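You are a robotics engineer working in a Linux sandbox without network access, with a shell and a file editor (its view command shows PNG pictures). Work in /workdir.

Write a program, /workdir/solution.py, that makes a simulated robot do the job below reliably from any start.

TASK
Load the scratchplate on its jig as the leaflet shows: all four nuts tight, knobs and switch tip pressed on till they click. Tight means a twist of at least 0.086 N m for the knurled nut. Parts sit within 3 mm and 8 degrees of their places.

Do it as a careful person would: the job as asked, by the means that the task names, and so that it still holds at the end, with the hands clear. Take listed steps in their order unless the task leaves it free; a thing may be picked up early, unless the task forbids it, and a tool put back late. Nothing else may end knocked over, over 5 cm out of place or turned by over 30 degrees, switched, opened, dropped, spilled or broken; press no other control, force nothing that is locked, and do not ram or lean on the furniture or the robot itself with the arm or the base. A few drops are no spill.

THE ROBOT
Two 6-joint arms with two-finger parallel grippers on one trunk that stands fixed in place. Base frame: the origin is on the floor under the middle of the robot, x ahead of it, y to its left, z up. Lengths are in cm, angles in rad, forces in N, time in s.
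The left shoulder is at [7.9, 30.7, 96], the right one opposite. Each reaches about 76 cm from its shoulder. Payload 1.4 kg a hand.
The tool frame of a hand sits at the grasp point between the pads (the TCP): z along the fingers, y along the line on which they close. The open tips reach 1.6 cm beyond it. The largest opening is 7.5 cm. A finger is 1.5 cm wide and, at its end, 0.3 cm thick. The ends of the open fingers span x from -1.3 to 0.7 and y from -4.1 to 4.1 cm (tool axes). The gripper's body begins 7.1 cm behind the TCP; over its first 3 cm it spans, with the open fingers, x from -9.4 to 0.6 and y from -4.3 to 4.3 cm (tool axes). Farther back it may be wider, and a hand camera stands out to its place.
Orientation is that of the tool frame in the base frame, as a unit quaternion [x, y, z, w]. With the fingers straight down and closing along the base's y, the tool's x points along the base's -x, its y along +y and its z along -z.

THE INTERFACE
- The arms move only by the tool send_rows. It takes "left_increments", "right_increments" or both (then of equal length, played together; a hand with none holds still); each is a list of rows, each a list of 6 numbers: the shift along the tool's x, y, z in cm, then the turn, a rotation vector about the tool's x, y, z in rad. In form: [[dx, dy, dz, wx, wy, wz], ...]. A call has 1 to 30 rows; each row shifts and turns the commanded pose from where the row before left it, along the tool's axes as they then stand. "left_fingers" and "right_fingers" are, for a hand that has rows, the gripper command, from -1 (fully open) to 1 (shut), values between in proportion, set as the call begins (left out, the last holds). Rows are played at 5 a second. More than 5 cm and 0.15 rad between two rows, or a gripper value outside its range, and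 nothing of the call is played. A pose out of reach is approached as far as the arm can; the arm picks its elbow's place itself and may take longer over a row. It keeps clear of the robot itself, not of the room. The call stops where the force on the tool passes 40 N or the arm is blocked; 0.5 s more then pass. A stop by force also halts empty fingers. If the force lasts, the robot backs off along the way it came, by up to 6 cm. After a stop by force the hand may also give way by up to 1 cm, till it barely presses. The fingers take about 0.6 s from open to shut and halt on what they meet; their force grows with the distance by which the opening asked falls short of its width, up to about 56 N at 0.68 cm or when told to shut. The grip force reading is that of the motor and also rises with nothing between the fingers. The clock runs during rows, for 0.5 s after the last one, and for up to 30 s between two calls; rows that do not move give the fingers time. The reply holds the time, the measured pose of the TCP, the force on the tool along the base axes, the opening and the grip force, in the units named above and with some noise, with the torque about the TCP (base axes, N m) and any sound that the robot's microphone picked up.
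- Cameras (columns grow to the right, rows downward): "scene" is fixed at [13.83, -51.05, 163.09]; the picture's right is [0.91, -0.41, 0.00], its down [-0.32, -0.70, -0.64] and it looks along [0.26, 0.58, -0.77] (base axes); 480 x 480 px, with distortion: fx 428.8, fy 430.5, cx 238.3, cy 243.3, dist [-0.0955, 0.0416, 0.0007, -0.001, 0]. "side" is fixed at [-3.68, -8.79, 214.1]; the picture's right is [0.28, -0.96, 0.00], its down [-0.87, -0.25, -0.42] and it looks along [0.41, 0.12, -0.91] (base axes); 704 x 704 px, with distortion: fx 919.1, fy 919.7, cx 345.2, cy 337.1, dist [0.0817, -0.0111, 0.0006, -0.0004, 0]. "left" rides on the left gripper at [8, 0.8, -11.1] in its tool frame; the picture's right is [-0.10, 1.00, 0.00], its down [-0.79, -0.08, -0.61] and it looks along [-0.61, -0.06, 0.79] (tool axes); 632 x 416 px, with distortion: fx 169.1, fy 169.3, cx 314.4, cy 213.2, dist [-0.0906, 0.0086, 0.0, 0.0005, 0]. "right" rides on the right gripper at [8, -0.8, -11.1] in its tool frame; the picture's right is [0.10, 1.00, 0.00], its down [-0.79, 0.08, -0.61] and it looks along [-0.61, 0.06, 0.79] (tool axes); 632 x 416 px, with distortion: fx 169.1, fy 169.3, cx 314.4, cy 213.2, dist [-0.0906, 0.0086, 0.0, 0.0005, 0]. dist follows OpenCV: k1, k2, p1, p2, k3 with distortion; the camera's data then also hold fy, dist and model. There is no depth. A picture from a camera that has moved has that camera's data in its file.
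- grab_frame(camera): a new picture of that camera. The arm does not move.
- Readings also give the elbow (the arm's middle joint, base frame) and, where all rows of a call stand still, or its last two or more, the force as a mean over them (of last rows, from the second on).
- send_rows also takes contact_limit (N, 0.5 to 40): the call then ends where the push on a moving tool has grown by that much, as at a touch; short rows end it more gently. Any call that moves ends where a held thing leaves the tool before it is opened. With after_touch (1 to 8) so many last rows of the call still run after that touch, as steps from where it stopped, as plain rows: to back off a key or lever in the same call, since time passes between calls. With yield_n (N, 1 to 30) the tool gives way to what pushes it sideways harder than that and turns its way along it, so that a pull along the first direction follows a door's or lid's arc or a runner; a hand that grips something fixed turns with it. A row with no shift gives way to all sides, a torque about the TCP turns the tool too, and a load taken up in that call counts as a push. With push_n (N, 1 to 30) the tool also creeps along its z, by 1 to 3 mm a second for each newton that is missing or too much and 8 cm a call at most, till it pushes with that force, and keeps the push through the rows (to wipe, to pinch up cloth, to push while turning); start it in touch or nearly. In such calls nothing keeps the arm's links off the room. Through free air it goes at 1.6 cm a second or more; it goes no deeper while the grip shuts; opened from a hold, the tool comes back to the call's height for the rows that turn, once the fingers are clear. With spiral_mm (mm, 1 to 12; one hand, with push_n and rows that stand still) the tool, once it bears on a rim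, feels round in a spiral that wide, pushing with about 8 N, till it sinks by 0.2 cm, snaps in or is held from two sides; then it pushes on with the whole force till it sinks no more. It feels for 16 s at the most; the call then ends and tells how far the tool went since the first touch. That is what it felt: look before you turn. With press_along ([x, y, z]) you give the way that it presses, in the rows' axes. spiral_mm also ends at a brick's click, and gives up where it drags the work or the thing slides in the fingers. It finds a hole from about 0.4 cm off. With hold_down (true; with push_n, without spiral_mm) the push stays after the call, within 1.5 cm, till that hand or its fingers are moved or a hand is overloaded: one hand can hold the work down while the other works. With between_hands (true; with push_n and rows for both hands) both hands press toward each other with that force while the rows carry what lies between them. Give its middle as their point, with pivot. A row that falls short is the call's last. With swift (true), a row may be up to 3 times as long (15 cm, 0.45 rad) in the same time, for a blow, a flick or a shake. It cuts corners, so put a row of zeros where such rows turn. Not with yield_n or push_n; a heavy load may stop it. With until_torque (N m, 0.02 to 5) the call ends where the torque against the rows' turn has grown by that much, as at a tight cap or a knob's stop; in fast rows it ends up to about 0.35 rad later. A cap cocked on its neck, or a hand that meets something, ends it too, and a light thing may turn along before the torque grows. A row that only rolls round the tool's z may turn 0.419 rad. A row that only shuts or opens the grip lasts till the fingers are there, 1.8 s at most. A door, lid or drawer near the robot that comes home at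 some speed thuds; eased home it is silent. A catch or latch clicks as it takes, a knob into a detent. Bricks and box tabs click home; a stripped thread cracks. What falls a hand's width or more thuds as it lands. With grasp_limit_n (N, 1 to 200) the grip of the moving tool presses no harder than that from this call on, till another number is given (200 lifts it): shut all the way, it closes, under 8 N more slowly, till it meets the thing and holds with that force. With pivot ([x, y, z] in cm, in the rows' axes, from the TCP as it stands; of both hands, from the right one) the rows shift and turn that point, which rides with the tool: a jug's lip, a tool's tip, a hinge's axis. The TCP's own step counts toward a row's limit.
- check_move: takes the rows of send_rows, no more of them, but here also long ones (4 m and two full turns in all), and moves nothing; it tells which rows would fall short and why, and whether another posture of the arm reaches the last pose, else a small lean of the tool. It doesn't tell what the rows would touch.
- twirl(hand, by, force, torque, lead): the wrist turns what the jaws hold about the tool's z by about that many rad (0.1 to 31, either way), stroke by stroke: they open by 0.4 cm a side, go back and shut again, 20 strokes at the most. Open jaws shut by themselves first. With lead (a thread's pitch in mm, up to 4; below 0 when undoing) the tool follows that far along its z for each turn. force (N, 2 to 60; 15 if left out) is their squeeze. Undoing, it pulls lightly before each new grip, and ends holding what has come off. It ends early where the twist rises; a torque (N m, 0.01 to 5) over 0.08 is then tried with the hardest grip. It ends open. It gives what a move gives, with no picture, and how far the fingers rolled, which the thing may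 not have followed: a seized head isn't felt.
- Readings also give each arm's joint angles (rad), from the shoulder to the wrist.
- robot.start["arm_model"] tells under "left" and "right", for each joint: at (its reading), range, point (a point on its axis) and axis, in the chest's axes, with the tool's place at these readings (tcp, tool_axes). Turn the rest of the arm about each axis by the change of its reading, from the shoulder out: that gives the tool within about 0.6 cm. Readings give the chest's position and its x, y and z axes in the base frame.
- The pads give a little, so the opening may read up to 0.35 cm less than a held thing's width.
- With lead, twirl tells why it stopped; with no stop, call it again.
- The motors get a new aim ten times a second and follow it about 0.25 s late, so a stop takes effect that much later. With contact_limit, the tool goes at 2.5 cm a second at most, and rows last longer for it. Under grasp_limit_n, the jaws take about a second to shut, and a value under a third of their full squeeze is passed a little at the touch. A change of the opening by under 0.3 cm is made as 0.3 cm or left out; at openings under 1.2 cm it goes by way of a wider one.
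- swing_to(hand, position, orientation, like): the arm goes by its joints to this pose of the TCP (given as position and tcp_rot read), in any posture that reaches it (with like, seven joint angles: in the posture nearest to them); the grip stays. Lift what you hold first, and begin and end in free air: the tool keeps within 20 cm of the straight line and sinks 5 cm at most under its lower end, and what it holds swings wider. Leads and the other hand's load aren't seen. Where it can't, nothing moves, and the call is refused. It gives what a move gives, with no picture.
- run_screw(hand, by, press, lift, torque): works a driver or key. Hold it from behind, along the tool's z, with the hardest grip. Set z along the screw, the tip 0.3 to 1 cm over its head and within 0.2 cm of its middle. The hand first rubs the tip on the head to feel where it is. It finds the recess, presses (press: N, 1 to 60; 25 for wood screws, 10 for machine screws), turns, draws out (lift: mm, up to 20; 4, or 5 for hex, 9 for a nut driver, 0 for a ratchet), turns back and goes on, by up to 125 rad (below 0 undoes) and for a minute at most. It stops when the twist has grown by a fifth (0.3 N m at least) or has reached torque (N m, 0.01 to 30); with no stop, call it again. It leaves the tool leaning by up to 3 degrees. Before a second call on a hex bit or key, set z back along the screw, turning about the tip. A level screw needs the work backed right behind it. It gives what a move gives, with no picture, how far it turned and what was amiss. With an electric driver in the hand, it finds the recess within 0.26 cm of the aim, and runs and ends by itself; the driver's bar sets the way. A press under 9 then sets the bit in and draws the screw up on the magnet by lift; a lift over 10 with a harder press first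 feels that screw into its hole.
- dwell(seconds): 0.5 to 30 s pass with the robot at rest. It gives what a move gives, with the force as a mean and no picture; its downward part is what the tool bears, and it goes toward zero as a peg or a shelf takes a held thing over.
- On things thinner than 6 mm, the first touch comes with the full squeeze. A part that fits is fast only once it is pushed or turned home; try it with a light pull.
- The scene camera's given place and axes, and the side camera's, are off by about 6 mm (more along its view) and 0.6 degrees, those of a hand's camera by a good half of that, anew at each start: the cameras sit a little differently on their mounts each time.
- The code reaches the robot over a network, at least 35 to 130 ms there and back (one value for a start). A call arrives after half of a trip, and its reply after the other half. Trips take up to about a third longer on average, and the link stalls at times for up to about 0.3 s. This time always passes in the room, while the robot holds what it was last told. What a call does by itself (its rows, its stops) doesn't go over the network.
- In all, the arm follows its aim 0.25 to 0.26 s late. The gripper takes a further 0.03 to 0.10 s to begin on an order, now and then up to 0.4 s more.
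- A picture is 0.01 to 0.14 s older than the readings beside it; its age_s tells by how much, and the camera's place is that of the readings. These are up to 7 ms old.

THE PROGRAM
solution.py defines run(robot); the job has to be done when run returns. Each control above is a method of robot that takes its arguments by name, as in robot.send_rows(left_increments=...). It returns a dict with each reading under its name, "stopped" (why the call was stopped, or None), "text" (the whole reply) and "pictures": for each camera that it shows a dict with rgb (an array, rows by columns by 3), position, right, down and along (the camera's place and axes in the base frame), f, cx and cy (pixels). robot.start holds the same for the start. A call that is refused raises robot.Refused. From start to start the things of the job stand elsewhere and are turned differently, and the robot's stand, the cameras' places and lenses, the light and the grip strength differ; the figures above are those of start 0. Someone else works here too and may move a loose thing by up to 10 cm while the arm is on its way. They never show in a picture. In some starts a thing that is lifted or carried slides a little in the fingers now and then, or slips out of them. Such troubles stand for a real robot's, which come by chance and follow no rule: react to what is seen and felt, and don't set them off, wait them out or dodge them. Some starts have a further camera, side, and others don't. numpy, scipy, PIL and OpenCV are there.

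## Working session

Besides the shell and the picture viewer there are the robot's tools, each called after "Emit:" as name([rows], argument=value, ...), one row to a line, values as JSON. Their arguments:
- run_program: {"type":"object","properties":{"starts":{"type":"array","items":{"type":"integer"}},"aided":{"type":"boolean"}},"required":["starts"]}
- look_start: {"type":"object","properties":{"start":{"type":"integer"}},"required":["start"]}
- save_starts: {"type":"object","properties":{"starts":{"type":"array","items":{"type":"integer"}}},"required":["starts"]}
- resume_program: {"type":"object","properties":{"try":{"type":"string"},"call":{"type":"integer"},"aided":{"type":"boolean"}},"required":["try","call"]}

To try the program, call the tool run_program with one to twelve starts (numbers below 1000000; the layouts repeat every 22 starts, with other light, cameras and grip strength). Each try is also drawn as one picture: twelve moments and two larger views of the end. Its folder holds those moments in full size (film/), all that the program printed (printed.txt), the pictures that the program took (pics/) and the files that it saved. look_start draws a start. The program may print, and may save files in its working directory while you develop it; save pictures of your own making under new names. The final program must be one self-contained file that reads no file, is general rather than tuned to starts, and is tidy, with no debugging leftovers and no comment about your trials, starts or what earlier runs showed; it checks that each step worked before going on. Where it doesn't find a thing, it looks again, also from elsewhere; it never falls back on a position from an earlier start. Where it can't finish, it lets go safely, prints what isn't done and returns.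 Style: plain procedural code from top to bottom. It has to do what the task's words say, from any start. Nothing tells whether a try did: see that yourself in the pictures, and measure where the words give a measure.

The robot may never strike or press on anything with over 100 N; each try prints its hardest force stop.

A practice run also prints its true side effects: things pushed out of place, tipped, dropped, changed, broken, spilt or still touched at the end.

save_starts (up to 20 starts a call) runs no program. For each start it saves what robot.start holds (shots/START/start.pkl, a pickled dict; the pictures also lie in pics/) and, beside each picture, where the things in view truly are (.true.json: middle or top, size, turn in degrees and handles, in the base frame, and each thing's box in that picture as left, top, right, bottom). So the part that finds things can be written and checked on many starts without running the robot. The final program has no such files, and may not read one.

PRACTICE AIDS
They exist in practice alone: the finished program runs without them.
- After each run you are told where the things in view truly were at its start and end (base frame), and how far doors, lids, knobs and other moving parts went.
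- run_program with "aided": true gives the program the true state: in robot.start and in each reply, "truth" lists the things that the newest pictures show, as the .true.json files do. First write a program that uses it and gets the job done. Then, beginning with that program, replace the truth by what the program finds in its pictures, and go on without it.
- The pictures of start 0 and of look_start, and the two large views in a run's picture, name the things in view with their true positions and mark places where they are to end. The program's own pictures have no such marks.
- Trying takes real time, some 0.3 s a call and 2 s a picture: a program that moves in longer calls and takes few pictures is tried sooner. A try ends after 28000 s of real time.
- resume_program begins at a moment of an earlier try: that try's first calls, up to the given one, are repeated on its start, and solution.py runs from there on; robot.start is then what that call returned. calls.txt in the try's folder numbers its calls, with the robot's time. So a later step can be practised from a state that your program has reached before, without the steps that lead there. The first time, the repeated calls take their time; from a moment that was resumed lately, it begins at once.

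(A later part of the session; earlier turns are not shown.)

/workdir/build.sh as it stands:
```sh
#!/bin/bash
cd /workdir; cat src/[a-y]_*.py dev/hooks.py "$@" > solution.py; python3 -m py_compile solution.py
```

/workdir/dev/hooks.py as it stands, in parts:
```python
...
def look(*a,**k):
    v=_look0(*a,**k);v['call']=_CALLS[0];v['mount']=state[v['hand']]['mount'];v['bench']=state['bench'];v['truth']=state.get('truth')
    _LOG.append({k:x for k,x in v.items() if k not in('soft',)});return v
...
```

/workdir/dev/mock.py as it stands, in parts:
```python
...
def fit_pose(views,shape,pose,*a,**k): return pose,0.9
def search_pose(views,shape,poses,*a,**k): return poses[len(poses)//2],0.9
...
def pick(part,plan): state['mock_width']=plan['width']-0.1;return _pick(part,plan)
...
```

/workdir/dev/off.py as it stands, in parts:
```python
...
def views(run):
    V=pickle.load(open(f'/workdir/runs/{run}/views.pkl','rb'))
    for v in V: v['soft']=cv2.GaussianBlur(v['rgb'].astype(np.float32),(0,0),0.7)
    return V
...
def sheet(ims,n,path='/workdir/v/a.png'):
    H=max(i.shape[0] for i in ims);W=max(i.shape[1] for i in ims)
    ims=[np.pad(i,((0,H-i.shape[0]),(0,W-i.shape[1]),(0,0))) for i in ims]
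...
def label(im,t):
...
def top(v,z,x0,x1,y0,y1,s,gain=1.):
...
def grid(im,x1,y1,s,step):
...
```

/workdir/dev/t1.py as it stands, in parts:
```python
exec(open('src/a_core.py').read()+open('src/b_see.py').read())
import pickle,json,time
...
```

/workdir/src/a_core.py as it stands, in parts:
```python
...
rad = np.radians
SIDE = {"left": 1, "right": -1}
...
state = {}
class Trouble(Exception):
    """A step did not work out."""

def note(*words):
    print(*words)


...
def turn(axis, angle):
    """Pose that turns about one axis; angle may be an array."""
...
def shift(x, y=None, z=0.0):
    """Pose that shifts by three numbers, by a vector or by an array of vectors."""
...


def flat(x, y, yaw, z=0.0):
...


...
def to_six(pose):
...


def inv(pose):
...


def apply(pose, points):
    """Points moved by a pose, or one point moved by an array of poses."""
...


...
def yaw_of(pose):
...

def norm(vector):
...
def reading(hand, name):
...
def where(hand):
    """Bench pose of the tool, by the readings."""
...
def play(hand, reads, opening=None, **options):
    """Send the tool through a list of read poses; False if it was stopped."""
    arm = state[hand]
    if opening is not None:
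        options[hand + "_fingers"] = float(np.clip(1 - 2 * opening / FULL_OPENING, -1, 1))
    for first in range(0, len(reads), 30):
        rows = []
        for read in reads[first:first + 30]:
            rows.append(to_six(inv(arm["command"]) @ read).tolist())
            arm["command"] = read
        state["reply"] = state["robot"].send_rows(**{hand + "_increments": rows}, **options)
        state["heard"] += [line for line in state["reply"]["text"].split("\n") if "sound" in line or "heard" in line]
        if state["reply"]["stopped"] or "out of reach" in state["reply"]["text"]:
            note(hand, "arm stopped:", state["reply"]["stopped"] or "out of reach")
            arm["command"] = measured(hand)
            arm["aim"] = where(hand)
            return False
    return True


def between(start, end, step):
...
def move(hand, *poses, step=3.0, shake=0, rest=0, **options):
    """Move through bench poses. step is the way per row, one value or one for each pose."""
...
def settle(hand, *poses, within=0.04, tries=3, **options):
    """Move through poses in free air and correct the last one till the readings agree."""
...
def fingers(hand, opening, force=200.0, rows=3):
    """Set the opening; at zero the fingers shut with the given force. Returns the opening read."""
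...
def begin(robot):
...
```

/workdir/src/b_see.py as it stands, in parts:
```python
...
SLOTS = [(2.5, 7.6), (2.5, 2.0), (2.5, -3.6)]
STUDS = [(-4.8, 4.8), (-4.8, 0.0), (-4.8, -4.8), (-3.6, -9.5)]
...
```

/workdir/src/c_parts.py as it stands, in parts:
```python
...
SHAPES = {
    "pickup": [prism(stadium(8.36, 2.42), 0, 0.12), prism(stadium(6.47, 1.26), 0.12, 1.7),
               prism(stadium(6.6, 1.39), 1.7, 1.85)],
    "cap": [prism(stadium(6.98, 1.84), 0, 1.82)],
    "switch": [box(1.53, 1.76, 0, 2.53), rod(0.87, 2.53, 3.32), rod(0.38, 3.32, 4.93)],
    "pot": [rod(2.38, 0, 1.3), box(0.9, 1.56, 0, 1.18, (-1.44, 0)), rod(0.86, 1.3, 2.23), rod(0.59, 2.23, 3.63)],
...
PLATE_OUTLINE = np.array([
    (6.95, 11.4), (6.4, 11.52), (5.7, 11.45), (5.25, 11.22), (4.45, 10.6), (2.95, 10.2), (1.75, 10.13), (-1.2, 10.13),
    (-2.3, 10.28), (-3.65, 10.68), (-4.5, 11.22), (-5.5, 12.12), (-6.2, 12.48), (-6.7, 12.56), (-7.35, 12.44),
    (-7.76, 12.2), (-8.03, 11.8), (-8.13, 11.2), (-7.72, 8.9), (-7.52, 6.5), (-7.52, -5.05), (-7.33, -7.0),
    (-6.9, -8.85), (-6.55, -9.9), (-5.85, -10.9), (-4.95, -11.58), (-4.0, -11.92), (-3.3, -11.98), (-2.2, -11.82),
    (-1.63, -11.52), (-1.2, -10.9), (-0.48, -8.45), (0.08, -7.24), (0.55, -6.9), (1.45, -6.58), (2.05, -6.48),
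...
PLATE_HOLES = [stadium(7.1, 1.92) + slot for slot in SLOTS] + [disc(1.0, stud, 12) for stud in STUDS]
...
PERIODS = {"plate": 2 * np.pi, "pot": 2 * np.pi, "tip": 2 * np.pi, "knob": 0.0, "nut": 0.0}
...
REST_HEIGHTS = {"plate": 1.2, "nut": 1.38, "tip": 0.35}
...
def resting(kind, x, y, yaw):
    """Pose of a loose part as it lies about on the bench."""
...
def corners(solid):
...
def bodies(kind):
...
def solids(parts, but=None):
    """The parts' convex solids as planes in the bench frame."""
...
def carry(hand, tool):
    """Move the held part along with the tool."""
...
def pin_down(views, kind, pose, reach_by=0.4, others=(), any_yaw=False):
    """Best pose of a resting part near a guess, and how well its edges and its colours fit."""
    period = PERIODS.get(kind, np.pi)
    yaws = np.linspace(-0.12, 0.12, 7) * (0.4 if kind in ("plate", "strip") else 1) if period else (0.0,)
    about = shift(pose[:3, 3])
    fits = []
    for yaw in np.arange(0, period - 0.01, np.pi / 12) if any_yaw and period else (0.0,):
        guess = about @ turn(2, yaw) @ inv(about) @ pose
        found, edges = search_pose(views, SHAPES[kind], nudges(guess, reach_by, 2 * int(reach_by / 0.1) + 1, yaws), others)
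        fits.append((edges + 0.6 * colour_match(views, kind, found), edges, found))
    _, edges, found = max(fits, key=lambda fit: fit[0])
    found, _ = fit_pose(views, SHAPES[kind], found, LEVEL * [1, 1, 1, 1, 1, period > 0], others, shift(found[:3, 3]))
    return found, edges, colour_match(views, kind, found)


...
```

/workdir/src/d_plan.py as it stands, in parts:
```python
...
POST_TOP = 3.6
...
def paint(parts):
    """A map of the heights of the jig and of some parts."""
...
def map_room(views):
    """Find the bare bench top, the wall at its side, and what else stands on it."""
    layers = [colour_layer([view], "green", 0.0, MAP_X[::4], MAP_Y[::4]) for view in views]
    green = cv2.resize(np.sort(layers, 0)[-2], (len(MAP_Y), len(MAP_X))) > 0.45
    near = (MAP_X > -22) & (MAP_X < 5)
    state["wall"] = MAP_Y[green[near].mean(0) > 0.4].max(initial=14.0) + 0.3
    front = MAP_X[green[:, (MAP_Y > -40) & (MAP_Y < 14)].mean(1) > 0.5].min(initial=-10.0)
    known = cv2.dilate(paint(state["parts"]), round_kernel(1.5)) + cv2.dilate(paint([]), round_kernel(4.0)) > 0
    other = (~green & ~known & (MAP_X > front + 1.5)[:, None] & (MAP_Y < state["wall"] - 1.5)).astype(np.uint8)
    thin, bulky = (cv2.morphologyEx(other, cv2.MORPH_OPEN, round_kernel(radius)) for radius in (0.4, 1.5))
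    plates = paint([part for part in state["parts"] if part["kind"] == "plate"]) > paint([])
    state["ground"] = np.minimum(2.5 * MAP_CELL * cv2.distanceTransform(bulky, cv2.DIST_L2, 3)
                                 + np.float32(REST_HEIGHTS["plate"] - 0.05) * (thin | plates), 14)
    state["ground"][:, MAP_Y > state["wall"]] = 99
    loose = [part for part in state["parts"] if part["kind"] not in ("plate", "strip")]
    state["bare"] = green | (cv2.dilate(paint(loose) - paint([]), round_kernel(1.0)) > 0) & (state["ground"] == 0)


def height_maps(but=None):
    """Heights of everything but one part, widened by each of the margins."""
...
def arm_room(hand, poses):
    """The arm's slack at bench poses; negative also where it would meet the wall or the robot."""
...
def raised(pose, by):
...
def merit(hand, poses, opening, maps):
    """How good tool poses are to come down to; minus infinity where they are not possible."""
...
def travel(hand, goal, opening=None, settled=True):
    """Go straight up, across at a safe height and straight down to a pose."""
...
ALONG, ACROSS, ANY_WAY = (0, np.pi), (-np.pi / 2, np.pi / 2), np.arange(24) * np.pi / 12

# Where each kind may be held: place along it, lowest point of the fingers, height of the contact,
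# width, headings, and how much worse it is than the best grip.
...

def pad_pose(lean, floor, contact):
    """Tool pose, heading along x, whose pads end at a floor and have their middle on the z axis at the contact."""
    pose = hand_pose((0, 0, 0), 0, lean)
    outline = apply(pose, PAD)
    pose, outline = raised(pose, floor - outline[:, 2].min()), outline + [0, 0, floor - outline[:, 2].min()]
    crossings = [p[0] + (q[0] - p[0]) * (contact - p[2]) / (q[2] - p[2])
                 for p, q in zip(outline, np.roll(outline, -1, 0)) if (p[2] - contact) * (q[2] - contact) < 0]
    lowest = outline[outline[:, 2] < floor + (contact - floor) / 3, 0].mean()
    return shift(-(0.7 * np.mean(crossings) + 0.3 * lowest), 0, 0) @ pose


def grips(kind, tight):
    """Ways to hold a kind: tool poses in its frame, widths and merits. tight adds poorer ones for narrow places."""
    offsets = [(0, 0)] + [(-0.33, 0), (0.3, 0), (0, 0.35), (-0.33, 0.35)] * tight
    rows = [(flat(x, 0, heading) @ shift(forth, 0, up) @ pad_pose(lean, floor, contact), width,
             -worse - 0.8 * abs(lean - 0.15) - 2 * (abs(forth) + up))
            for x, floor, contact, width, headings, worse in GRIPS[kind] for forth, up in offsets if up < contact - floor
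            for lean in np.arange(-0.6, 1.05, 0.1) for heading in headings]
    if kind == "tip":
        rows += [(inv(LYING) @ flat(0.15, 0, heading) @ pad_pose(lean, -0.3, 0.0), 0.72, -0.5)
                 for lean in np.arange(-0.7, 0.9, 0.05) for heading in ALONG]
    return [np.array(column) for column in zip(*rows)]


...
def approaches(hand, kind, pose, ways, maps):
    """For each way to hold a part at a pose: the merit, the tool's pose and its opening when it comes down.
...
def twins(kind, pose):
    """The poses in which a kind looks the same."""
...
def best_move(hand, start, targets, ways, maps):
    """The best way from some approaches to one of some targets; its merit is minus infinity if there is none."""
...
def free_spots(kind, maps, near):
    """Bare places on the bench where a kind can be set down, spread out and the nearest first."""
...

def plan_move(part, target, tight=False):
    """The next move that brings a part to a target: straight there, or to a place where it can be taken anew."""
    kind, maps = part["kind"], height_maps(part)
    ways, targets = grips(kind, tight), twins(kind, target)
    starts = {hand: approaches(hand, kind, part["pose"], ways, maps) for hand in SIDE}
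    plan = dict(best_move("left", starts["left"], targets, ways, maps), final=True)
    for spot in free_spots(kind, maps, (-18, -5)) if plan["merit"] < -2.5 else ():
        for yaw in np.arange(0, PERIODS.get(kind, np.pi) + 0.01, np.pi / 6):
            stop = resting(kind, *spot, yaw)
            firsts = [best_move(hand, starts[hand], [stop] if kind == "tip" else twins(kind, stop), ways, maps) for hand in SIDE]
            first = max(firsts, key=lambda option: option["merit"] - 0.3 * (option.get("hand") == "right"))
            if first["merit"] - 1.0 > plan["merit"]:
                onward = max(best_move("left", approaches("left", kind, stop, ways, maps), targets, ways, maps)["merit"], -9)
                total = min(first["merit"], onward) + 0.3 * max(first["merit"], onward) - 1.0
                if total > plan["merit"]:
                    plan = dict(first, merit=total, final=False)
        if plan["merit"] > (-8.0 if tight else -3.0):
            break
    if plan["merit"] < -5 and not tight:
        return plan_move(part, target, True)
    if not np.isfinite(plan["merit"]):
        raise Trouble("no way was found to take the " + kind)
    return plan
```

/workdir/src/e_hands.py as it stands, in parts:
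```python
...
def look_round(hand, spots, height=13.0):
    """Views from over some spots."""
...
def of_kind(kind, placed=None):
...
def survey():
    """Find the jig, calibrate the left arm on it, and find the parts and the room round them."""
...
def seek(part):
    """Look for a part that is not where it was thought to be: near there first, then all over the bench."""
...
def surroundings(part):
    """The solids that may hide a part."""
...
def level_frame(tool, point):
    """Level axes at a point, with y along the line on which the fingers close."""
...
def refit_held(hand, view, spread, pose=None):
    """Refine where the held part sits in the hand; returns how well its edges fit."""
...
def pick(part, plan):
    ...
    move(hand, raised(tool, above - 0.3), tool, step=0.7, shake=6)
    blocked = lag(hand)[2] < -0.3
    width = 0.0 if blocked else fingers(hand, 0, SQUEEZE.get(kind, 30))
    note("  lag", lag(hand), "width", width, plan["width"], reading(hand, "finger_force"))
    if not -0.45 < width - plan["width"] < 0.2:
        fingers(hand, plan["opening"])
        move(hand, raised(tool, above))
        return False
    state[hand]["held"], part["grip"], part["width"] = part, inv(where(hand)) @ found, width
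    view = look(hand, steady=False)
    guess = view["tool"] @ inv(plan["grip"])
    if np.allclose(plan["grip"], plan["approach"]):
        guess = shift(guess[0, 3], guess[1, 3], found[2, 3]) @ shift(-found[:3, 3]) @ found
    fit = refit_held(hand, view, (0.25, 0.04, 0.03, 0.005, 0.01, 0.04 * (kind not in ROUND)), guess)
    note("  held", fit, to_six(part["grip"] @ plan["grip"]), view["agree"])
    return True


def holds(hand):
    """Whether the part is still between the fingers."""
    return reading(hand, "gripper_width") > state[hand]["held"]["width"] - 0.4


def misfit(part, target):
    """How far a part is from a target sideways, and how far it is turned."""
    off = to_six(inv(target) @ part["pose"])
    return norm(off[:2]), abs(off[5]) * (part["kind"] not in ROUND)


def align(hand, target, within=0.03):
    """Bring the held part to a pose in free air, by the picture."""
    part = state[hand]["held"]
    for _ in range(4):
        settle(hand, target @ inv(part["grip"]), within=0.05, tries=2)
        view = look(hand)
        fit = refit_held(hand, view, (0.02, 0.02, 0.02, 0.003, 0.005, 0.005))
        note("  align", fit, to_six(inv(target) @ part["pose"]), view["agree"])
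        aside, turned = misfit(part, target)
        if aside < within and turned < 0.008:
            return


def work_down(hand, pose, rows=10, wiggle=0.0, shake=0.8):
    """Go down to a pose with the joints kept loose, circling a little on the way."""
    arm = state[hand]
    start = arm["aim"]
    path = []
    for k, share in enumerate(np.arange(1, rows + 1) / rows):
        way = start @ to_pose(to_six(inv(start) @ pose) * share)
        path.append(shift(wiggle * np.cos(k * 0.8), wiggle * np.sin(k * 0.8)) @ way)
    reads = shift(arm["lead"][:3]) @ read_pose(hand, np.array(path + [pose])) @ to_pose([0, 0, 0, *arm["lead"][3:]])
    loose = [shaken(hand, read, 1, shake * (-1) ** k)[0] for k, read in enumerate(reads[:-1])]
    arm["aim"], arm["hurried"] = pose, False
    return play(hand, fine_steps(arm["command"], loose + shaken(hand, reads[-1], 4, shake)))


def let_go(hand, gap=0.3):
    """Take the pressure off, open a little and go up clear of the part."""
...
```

```bash
cd /workdir && python3 - <<'E'
s=open('src/c_parts.py').read()
s=s.replace("for yaw in np.arange(0, period - 0.01, np.pi / 12) if any_yaw and period else (0.0,):","for yaw in np.arange(0, period - 0.01, np.pi if kind == \"tip\" else np.pi / 12) if any_yaw and period else (0.0,):")
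open('src/c_parts.py','w').write(s)
s=open('src/a_core.py').read()
s=s.replace('''def note(*words):''','''class Dropped(Trouble):
    """The held part has left the fingers."""


def note(*words):''')
s=s.replace('''            arm["aim"] = where(hand)
            return False
''','''            arm["aim"] = where(hand)
            if arm["held"] and "left the tool" in state["reply"]["text"]:
                raise Dropped(hand)
            return False
''')
open('src/a_core.py','w').write(s)
s=open('src/e_hands.py').read()
a=s.index('def holds(hand)');b=s.index('def misfit')
s=s[:a]+'''def slid(hand, view):
    """Whether the held part has slid in the fingers. If so, its new place in them is found."""
    part = state[hand]["held"]
    if reading(hand, "gripper_width") < min(part["width"] - 0.4, 0.3):
        raise Dropped(hand)
    shape, others, frame = SHAPES[part["kind"]], surroundings(part), level_frame(view["tool"], apply(view["tool"], (0, 0, 1)))
    x, z = (grid.ravel() for grid in np.meshgrid(np.linspace(-0.3, 0.3, 9), np.linspace(-0.3, 0.3, 9)))

    def search(forth, up, pitch, size):
        ways = shift(forth + size * x, 0, up + size * z) @ turn(1, pitch)
        return search_pose([view], shape, frame @ ways @ inv(frame) @ part["pose"], others)

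    before = search(0, 0, 0, 0.25)[1]
    found, after = max((search(forth, up, pitch, 1) for forth in (-1.2, -0.6, 0, 0.6, 1.2) for up in (-1.2, -0.6, 0, 0.6)
                        for pitch in (-0.3, -0.15, 0, 0.15, 0.3)), key=lambda fit: fit[1])
    note("  slid?", before, after, to_six(inv(frame) @ found @ inv(part["pose"]) @ frame))
    if after < before + 0.12:
        return False
    refit_held(hand, view, (0.2, 0.03, 0.2, 0.005, 0.08, 0.01), found)
    return True


'''+s[b:]
a=s.index('def align(hand');b=s.index('def work_down')
s=s[:a]+'''def align(hand, target, within=0.07):
    """Bring the held part to a pose in free air, by the picture."""
    part = state[hand]["held"]
    for _ in range(3):
        settle(hand, target @ inv(part["grip"]), within=0.06, tries=2)
        view = look(hand)
        note("  align", to_six(inv(target) @ part["pose"]), view["agree"])
        aside, turned = misfit(part, target)
        if aside < within and turned < 0.01:
            break
    return view


'''+s[b:]
s+='''

def set_down(hand, pose):
    """Stand the held part on the bench."""
    part = state[hand]["held"]
    travel(hand, raised(pose, 0.6) @ inv(part["grip"]))
    view = look(hand)
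    if slid(hand, view):
        lowest = min(apply(part["pose"], corners(solid))[:, 2].min() for solid in bodies(part["kind"]))
        work_down(hand, raised(state[hand]["aim"], -lowest - 0.15), 6)
    else:
        work_down(hand, raised(pose, -0.1) @ inv(part["grip"]), 6)
    carry(hand, where(hand))
    let_go(hand)
    part["pose"] = shift(part["pose"][0, 3] - pose[0, 3], part["pose"][1, 3] - pose[1, 3]) @ pose


def put_aside(hand):
    """Stand the held part on a bare place, to take it anew."""
    part = state[hand]["held"]
    kind, maps = part["kind"], height_maps(part)
    upright = yaw_of(part["pose"] @ inv(resting(kind, 0, 0, 0)))
    poses = np.array([resting(kind, *spot, upright + yaw) for spot in free_spots(kind, maps, part["pose"][:2, 3])
                      for yaw in (0, -0.4, 0.4)])
    scores = merit(hand, poses @ inv(part["planned"]), part["width"] + 0.8, maps) - 0.05 * np.arange(len(poses))
    set_down(hand, poses[np.argmax(scores)])


def bring(part, target, put):
    """Take a part to its place, where put(hand, target) fits it, and cope with what goes wrong on the way."""
    for _ in range(12):
        try:
            plan = plan_move(part, target)
            note("plan", part["kind"], plan["hand"], plan["final"], plan["merit"])
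            if not pick(part, plan):
                continue
            if not plan["final"]:
                set_down(plan["hand"], plan["target"])
            elif put(plan["hand"], plan["target"]):
                part["placed"] = True
                return
            else:
                put_aside(plan["hand"])
        except Dropped as dropped:
            hand = dropped.args[0]
            carry(hand, where(hand))
            state[hand]["held"] = None
            seek(part)
    raise Trouble("the %s could not be put in its place" % part["kind"])
'''
s=s.replace('''state[hand]["held"], part["grip"], part["width"] = part, inv(where(hand)) @ found, width''','''state[hand]["held"] = part
    part.update(grip=inv(where(hand)) @ found, planned=inv(plan["grip"]), width=width, placed=False)''')
s=s.replace('''    if np.allclose(plan["grip"], plan["approach"]):''','''    if np.allclose(plan["grip"][:3, :3], plan["approach"][:3, :3]):''')
open('src/e_hands.py','w').write(s)
E
cat > src/f_job.py <<'E'


# ----------------------------------------------------------------- the job

# For each kind: the height of its underside when seated, and when it first meets what takes it.
SEATS = {"pickup": (2.2, 2.6), "cap": (2.42, 4.05), "switch": (1.07, 2.6), "pot": (2.3, 2.6), "jack": (1.42, 2.6)}


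def come_over(hand, hover):
    """Carry the held part to a pose just over its place; False if it has slid in the fingers."""
    travel(hand, raised(hover, 0.8) @ inv(state[hand]["held"]["grip"]))
    if slid(hand, look(hand)):
        return False
    align(hand, hover)
    return True


def insert(hand, target):
    """Lower the held part into its pocket, or a cap over its pickup, and let go."""
    part = state[hand]["held"]
    seated, rim = SEATS[part["kind"]]
    hover = raised(target, rim - seated + 0.2)
    if not come_over(hand, hover):
        return False
    for wiggle in (0.04, 0.12, 0.2, 0.1):
        work_down(hand, raised(target, -0.25) @ inv(part["grip"]), 8 + int(4 * (rim - seated) + 50 * wiggle), wiggle)
        view = look(hand, steady=False)
        note("  pressed", wiggle, to_six(inv(target) @ part["pose"]), reading(hand, "ft_force"), view["agree"], tr(part))
        if part["pose"][2, 3] < seated + min(0.3, (rim - seated) / 2):
            let_go(hand)
            part["pose"] = target
            return True
    move(hand, raised(hover, 0.3) @ inv(part["grip"]))
    return False


def load(kind, places):
    """Put the parts of a kind in their places, the easiest first."""
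    for place in places:
        target = flat(*place, 0, SEATS[kind][0])
        bring(easiest_part(kind, target), target, insert)


def easiest_part(kind, target):
    def ease(part):
        try:
            return plan_move(part, target)["merit"]
        except Trouble:
            return -np.inf
    loose = of_kind(kind, False)
    if not loose:
        raise Trouble("a %s was not found" % kind)
    return max(loose, key=ease) if len(loose) > 1 else loose[0]
E
cat >> dev/hooks.py <<'E'
def tr(part):
    kind=part['kind'];T=[t for t in state.get('truth',[]) if {'pickup':'coil','pot':'potent','tip':'tip','switch':'toggle'}.get(kind,kind) in t['name']]
    if not T: return None
    n=[t['centre'] for t in state['robot'].start['truth'] if 'nut' in t['name']]
    B=state['bench']
    if abs(yaw_of(B))<0.1 and len(n)==4: B=shift(n[0][0]+20.7,max(c[1] for c in n)+19.4,74)
    t=min(T,key=lambda t:norm(apply(inv(B),t['centre'])[:2]-part['pose'][:2,3]))
    return 'T',apply(inv(B),t['centre'])[:2].round(2).tolist(),t['yaw'],t['tilt'],np.round(np.array(t['foot_top_z'])-74,2).tolist()
E
cat > dev/mock_extra.py <<'E'
def tr(p): return ''
E
cat > dev/e6.py <<'E'
def main(robot):
    begin(robot); survey(); note('bench',state['bench'][:3,3],len(state['parts']),state['wall'])
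    load('pickup',SLOTS);load('cap',SLOTS);load('pot',STUDS[1:3]);load('jack',STUDS[3:]);load('switch',STUDS[:1])
    look_round('left',[(-8,6),(-6,-8),(-12,-2)],10);note('END')
E
python3 dev/mock.py dev/e6.py 26 30 32 & python3 dev/mock.py dev/e6.py 24 35 36 >/tmp/b; wait; cat /tmp/b; ./build.sh dev/e6.py
```

```text
== 26 [65. 23.]
    END
   calls 107 pics 66 robot 297s cpu 7s
== 30 [50. 28.]
    END
   calls 108 pics 66 robot 296s cpu 7s
== 32 [54. 29.]
    END
   calls 109 pics 66 robot 296s cpu 8s
== 24 [64. 23.]
    END
   calls 132 pics 75 robot 367s cpu 14s
== 35 [64. 22.]
    END
   calls 138 pics 79 robot 382s cpu 13s
== 36 [55. 23.]
    END
   calls 108 pics 66 robot 298s cpu 7s
```

```bash
cd /workdir && cat > dev/t3.py <<'E'
exec(open('/workdir/dev/off.py').read())
K={**pickle.load(open('dev/known0.pkl','rb')),**pickle.load(open('dev/known1.pkl','rb'))}
o=PLATE_OUTLINE;m=cv2.moments(o.astype('f4'));A=m['m00'];cx,cy=m['m10'],m['m01']
for h in PLATE_HOLES:
    q=cv2.moments(h.astype('f4'));A-=q['m00'];cx-=q['m10'];cy-=q['m01']
print('area',A,'com',cx/A,cy/A)
class R: pass
for n in range(22):
    st=pickle.load(open('shots/%d/start.pkl'%n,'rb'));r=R();r.start=st;begin(r)
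    T={}
    for f in glob.glob('shots/%d/pics/*.true.json'%n):
        for t in json.load(open(f))['things']: T[tuple(t['centre'])]=t
    nuts=[t['centre'] for t in T.values() if 'nut' in t['name']];p=[t for t in T.values() if 'scratchplate' in t['name']][0]
    nuts.sort(key=lambda c:-c[1]);yaw=np.arctan2(nuts[0][1]-nuts[-1][1],nuts[0][0]-nuts[-1][0])-np.pi/2
    state['bench']=flat(*nuts[0][:2],yaw,74)@shift(20.7,19.4,0)
    P=inv(state['bench'])@flat(*p['centre'][:2],rad(p['yaw']+90),75.2)@shift(0,-0.29,0)
    line='%2d J(%.0f,%.0f) plate(%.1f,%.1f,%.0f)'%(n,*state['bench'][:2,3],*P[:2,3],np.degrees(yaw_of(P)))
    for h in SIDE:
      for y in (9.35,4.8,-0.8):
        leans=np.arange(0,0.9,0.05);G=np.array([flat(0.4,y,0)@pad_pose(l,-0.25,0.1) for l in leans])
        r=np.minimum(arm_room(h,P@G),arm_room(h,raised(P@G,5)));ok=leans[r>0.08]
        line+=' %s%.0f:%s'%(h[0],y,'%.2f'%ok[0] if len(ok) else '----')
    print(line)
ims=[]
for run in list(K)[:12:2]:
    V=views(run);p=[p for p in K[run] if p['kind']=='plate'][0];v=min(V,key=lambda v:norm(v['pose'][:2,3]-p['pose'][:2,3]-[0,2]))
    ims.append(label(grid(top(v,1.3,-12,16,-48,-16,14,1.5),16,-16,14,4),run))
sheet(ims,3)
E
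python3 dev/t3.py
```

```text
area 260.59724447714086 com -0.662040029828022 0.9863172107516326
 0 J(60,33) plate(0.0,-32.1,0) l9:0.45 l5:0.55 l-1:0.65 r9:---- r5:0.85 r-1:0.65
 1 J(65,23) plate(0.0,-32.1,0) l9:0.85 l5:---- l-1:---- r9:0.85 r5:0.75 r-1:0.65
 2 J(65,23) plate(1.0,-28.2,3) l9:0.80 l5:---- l-1:---- r9:---- r5:0.85 r-1:0.75
 3 J(55,23) plate(0.0,-32.1,0) l9:0.45 l5:0.60 l-1:0.80 r9:0.50 r5:0.35 r-1:0.25
 4 J(65,23) plate(0.0,-32.1,0) l9:0.85 l5:---- l-1:---- r9:0.85 r5:0.75 r-1:0.65
 5 J(60,23) plate(0.0,-32.1,0) l9:0.65 l5:0.80 l-1:---- r9:0.65 r5:0.55 r-1:0.45
 6 J(65,23) plate(-0.8,-32.2,0) l9:0.80 l5:---- l-1:---- r9:0.85 r5:0.70 r-1:0.60
 7 J(60,28) plate(0.0,-32.1,0) l9:0.55 l5:0.65 l-1:0.80 r9:0.80 r5:0.70 r-1:0.55
 8 J(50,28) plate(2.3,-30.9,-7) l9:0.25 l5:0.35 l-1:0.45 r9:0.65 r5:0.45 r-1:0.30
 9 J(65,28) plate(0.0,-32.1,0) l9:0.75 l5:0.85 l-1:---- r9:---- r5:---- r-1:0.75
10 J(55,28) plate(0.0,-32.1,0) l9:0.35 l5:0.45 l-1:0.60 r9:0.65 r5:0.50 r-1:0.35
11 J(65,23) plate(4.4,-32.0,1) l9:---- l5:---- l-1:---- r9:---- r5:---- r-1:0.85
12 J(65,28) plate(1.5,-30.8,-4) l9:0.80 l5:0.85 l-1:---- r9:---- r5:---- r-1:0.85
13 J(65,23) plate(1.8,-31.0,2) l9:---- l5:---- l-1:---- r9:---- r5:0.85 r-1:0.75
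14 J(55,23) plate(1.7,-30.9,-2) l9:0.50 l5:0.60 l-1:0.80 r9:0.60 r5:0.45 r-1:0.35
15 J(60,23) plate(0.0,-32.1,0) l9:0.65 l5:0.80 l-1:---- r9:0.65 r5:0.55 r-1:0.45
16 J(55,28) plate(2.7,-31.2,-2) l9:0.45 l5:0.55 l-1:0.65 r9:0.80 r5:0.65 r-1:0.50
17 J(55,33) plate(0.0,-32.1,0) l9:0.25 l5:0.35 l-1:0.45 r9:0.80 r5:0.65 r-1:0.45
18 J(33,59) plate(6.5,-33.4,8) l9:0.15 l5:0.30 l-1:0.50 r9:---- r5:---- r-1:----
19 J(60,23) plate(0.0,-32.1,0) l9:0.65 l5:0.80 l-1:---- r9:0.65 r5:0.55 r-1:0.45
20 J(65,28) plate(-1.9,-31.5,0) l9:0.65 l5:0.75 l-1:---- r9:---- r5:0.80 r-1:0.70
21 J(60,23) plate(0.0,-32.1,0) l9:0.65 l5:0.80 l-1:---- r9:0.65 r5:0.55 r-1:0.45
```

View /workdir/v/a.png

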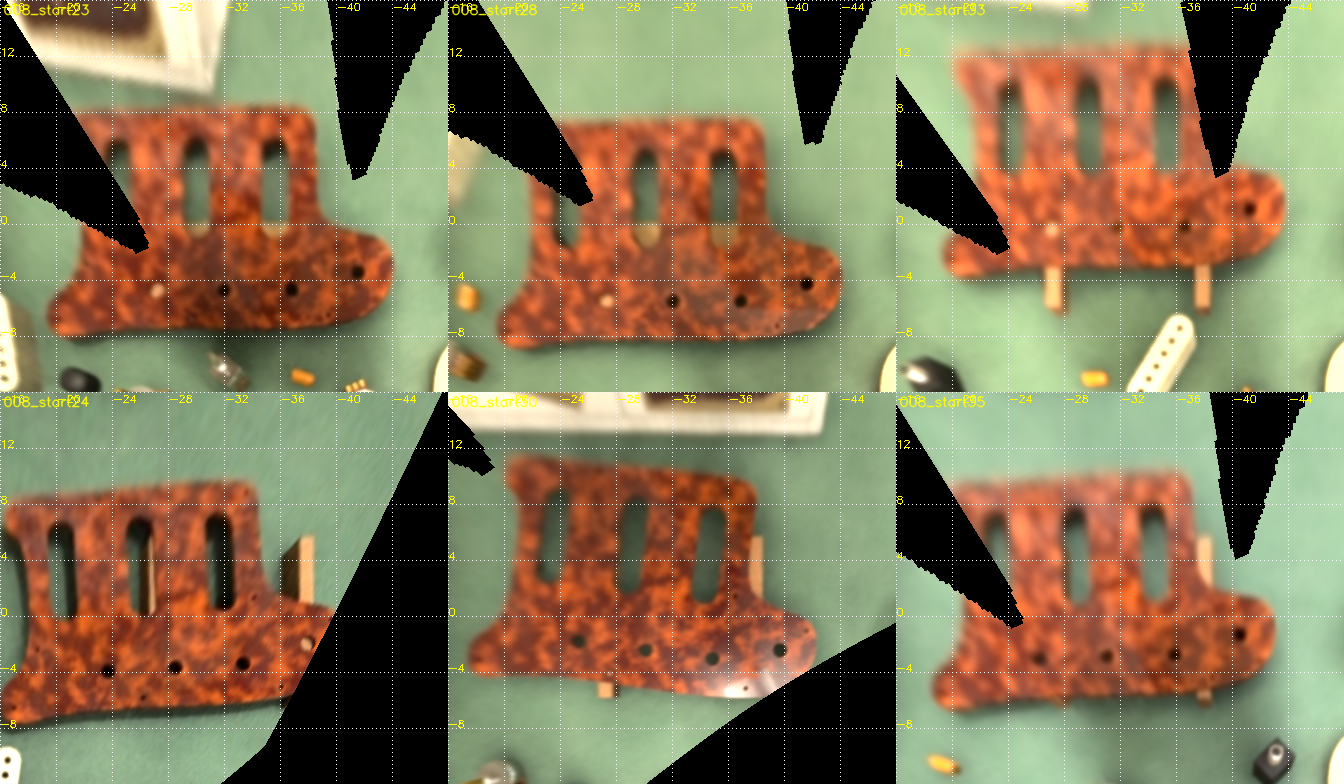

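```bash
cd /workdir && python3 - <<'E'
s=open('src/d_plan.py').read()
a=s.index('# Where each kind may be held');b=s.index('def pad_pose')
s=s[:a]+'''OFF_MIDDLE = (0, -1.2, 1.2, -2.0, 2.0, -2.6, 2.6)

# Where each kind may be held: the place (x, y), the lowest point of the fingers, the height of the contact,
# the width, the headings, and how much worse it is than the best grip.
GRIPS = {
    "pickup": [(x, 0, 0.65, 1.55, 1.39, ALONG, 0.5 * abs(x)) for x in OFF_MIDDLE] + [(0, 0, 0.65, 1.55, 6.6, ACROSS, 1.5)],
    "cap": [(x, 0, 0.6, 1.3, 1.84, ALONG, 0.5 * abs(x)) for x in OFF_MIDDLE] + [(0, 0, 0.6, 1.3, 6.98, ACROSS, 2.0)],
    "switch": [(0, 0, 1.75, 2.25, 1.76, ALONG, 0), (0, 0, 1.75, 2.25, 1.53, ACROSS, 0), (0, 0, 2.62, 3.0, 0.87, ANY_WAY, 1.2)],
    "jack": [(0, 0, 1.4, 1.9, 1.85, ALONG, 0), (0, 0, 1.4, 1.9, 2.35, ACROSS, 0), (0, 0, 2.28, 2.7, 0.91, ANY_WAY, 1.2)],
    "pot": [(0, 0, 0.55, 1.0, 2.38, np.add.outer(ALONG, (-0.4, -0.2, 0, 0.2, 0.4)).ravel(), 0),
            (0, 0, 1.42, 1.9, 0.86, ANY_WAY, 0.5)],
    "plate": [(0.4, 4.8, -0.3, 0.1, 3.68, (0,), 0.3), (0.4, -0.8, -0.3, 0.1, 3.68, (0,), 0)],
    "nut": [(0, 0, 0.02, 0.25, 1.52, ANY_WAY, 0)],
    "knob": [(0, 0, 0.35, 0.8, 1.9, ANY_WAY, 0)],
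    "tip": [(0, 0, 0.5, 0.9, 0.72, ANY_WAY, 0)],
}


'''+s[b:]
s=s.replace("flat(x, 0, heading) @ shift(forth","flat(x, y, heading) @ shift(forth").replace("for x, floor, contact, width, headings, worse in","for x, y, floor, contact, width, headings, worse in")
s=s.replace("for lean in np.arange(-0.6, 1.05, 0.1) for heading","for lean in LEANS for heading")
s=s.replace("OFF_MIDDLE = (","LEANS = (*np.arange(-0.6, 0.65, 0.1), 0.7, 0.75, 0.8, 0.85, 0.9, 1.0)\nOFF_MIDDLE = (")
s=s.replace('''    plates = paint([part for part in state["parts"] if part["kind"] == "plate"]) > paint([])
''','''    state["stand"] = paint([part for part in state["parts"] if part["kind"] == "plate"]) > paint([])
''').replace('''np.float32(REST_HEIGHTS["plate"] - 0.05) * (thin | plates), 14)''','''np.float32(0.7) * thin, 14)''')
a=s.index('def plan_move');
s=s[:a]+'''def stops(part, maps):
    """Groups of poses in which a part can be set down on its way, the likeliest group first."""
    kind = part["kind"]
    if kind == "plate":
        x, y = part["pose"][:2, 3]
        ways = [(dx, dy) for dx in np.arange(0, -10, -1.0) for dy in (0, 1, 2)]
        return [[resting(kind, x + dx, y + dy, yaw) for yaw in (0, -0.15, -0.3)]
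                for dx, dy in sorted(ways, key=lambda way: way[0] ** 2 + 5 * way[1] ** 2)]
    return [[resting(kind, *spot, yaw) for yaw in np.arange(0, PERIODS.get(kind, np.pi) + 0.01, np.pi / 6)]
            for spot in free_spots(kind, maps, (-18, -5))]


def plan_move(part, target, tight=False):
    """The next move that brings a part to a target: straight there, or to a place where it can be taken anew."""
    kind, maps = part["kind"], height_maps(part)
    ways, targets = grips(kind, tight), twins(kind, target)
    starts = {hand: approaches(hand, kind, part["pose"], ways, maps) for hand in SIDE}
    plan = dict(best_move("left", starts["left"], targets, ways, maps), final=True)
    for group in stops(part, maps) if plan["merit"] < -2.5 else ():
        for stop in group:
            firsts = [best_move(hand, starts[hand], [stop] if kind == "tip" else twins(kind, stop), ways, maps) for hand in SIDE]
            first = max(firsts, key=lambda option: option["merit"] - 0.3 * (option.get("hand") == "right"))
            if first["merit"] - 1.0 > plan["merit"]:
                onward = max(best_move("left", approaches("left", kind, stop, ways, maps), targets, ways, maps)["merit"], -9)
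                total = min(first["merit"], onward) + 0.3 * max(first["merit"], onward) - 1.0
                if total > plan["merit"]:
                    plan = dict(first, merit=total, final=False, onward=onward)
        if plan.get("onward", -9) > -1.6 and plan["merit"] > -8.0:
            break
    if plan["merit"] < -5 and not tight:
        return plan_move(part, target, True)
    if not np.isfinite(plan["merit"]):
        raise Trouble("no way was found to take the " + kind)
    return plan
'''
open('src/d_plan.py','w').write(s)
s=open('src/f_job.py').read()
s+='''

def fit_plate(views, pose):
    """The plate's pose in all six ways, and how well its edges fit."""
    others = solids(state["parts"], of_kind("plate")[0])
    for spans in ((5, 4, 3), (2, 1.5, 1.5)):
        pose, fit = fit_pose(views, SHAPES["plate"], pose, np.array([0.3, 0.3, 0.4, 0.05, 0.05, 0.03]), others, None, spans)
    return pose, fit


def lay_plate(hand, target):
    """Lower the plate over the shafts till the fingertips reach the caps, and let it down from there."""
    plate = state[hand]["held"]
    state["ground"] = np.maximum(state["ground"], np.float32(REST_HEIGHTS["plate"]) * state["stand"])
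    travel(hand, raised(target, 2.0) @ inv(plate["grip"]))
    for height in (1.7, 1.7, 0.15, 0.15, 0.15):
        view = look(hand)
        plate["pose"], fit = fit_plate([view], plate["pose"])
        plate["grip"] = inv(view["tool"]) @ plate["pose"]
        note("  plate", fit, to_six(inv(target) @ plate["pose"]), view["agree"], tr(plate))
        settle(hand, raised(target, height) @ inv(plate["grip"]), step=0.4, within=0.05)
    work_down(hand, raised(target, -0.2) @ inv(plate["grip"]), 6)
    view = look(hand, steady=False)
    note("  down", to_six(inv(target) @ fit_plate([view], plate["pose"])[0]), reading(hand, "ft_force"), tr(plate))
    let_go(hand)
    plate["pose"] = shift(0, 0, POST_TOP)
    views = look_round(hand, [(-8, 6), (-8, -8)], 9)
    note("  laid", *fit_plate(views, plate["pose"]), tr(plate))
    return True
'''
open('src/f_job.py','w').write(s)
s=open('dev/e6.py').read()
s=s.replace("    look_round('left',[(-8,6),(-6,-8),(-12,-2)],10);","    look_round('left',[(-8,6),(-6,-8),(-12,-2)],10);note('CONTROLS');bring(of_kind('plate')[0],shift(0,0,4.6),lay_plate);")
open('dev/e6.py','w').write(s)
E
V=1 python3 dev/mock.py dev/e6.py 23 33 24 | grep -A9 -E 'CONTROLS|==|Trouble' | grep -E '==|plan plate|pick plate|END|Tro|calls' & V=1 python3 dev/mock.py dev/e6.py 35 31 27 |grep -E '==|plan plate|pick plate|END|Tro|calls' >/tmp/b; wait; cat /tmp/b; ./build.sh dev/e6.py
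```

```text
== 23 [65. 23.]
    plan plate right False -2.56
    pick plate right [0.   0.75 0.  ] fit 0.8 0.8 [-0.  0.  0.  0. -0.  0.] 0
    plan plate left True -1.42
    pick plate left [-0.15  0.9   0.  ] fit 0.8 0.8 [0. 0. 0. 0. 0. 0.] 0
== 33 [65. 23.]
    plan plate right False -2.74
    pick plate right [ 0.012  0.9   -0.   ] fit 0.8 0.8 [-0.  0.  0. -0. -0.  0.] 0
    plan plate left True -1.56
    pick plate left [-0.3  0.9 -0. ] fit 0.8 0.8 [ 0. -0.  0.  0.  0. -0.] 0
== 24 [64. 23.]
    plan plate right False -2.7
    pick plate right [ 0.055  0.8   -0.   ] fit 0.8 0.8 [-0. -0.  0. -0. -0.  0.] 0
    plan plate left True -1.55
    pick plate left [-0.15  0.8   0.  ] fit 0.8 0.8 [0. 0. 0. 0. 0. 0.] 0
== 35 [64. 22.]
    plan plate right False -2.49
    pick plate right [ 0.037  0.75  -0.   ] fit 0.8 0.8 [ 0. -0.  0.  0.  0.  0.] 0
    plan plate left True -1.35
    pick plate left [-0.3  0.9 -0. ] fit 0.8 0.8 [-0.  0.  0.  0.  0. -0.] 0
    END
   calls 163 pics 92 robot 446s cpu 15s
== 31 [65. 27.]
    plan plate left True -1.93
    pick plate left [-0.003  0.85   0.   ] fit 0.8 0.8 [ 0.  0.  0.  0. -0.  0.] 0
    END
   calls 139 pics 82 robot 374s cpu 27s
== 27 [60. 23.]
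    plan plate left True -0.9
    pick plate left [ 0.001  0.9   -0.   ] fit 0.8 0.8 [ 0. -0.  0.  0.  0. -0.] 0
    END
   calls 132 pics 79 robot 357s cpu 12s
```

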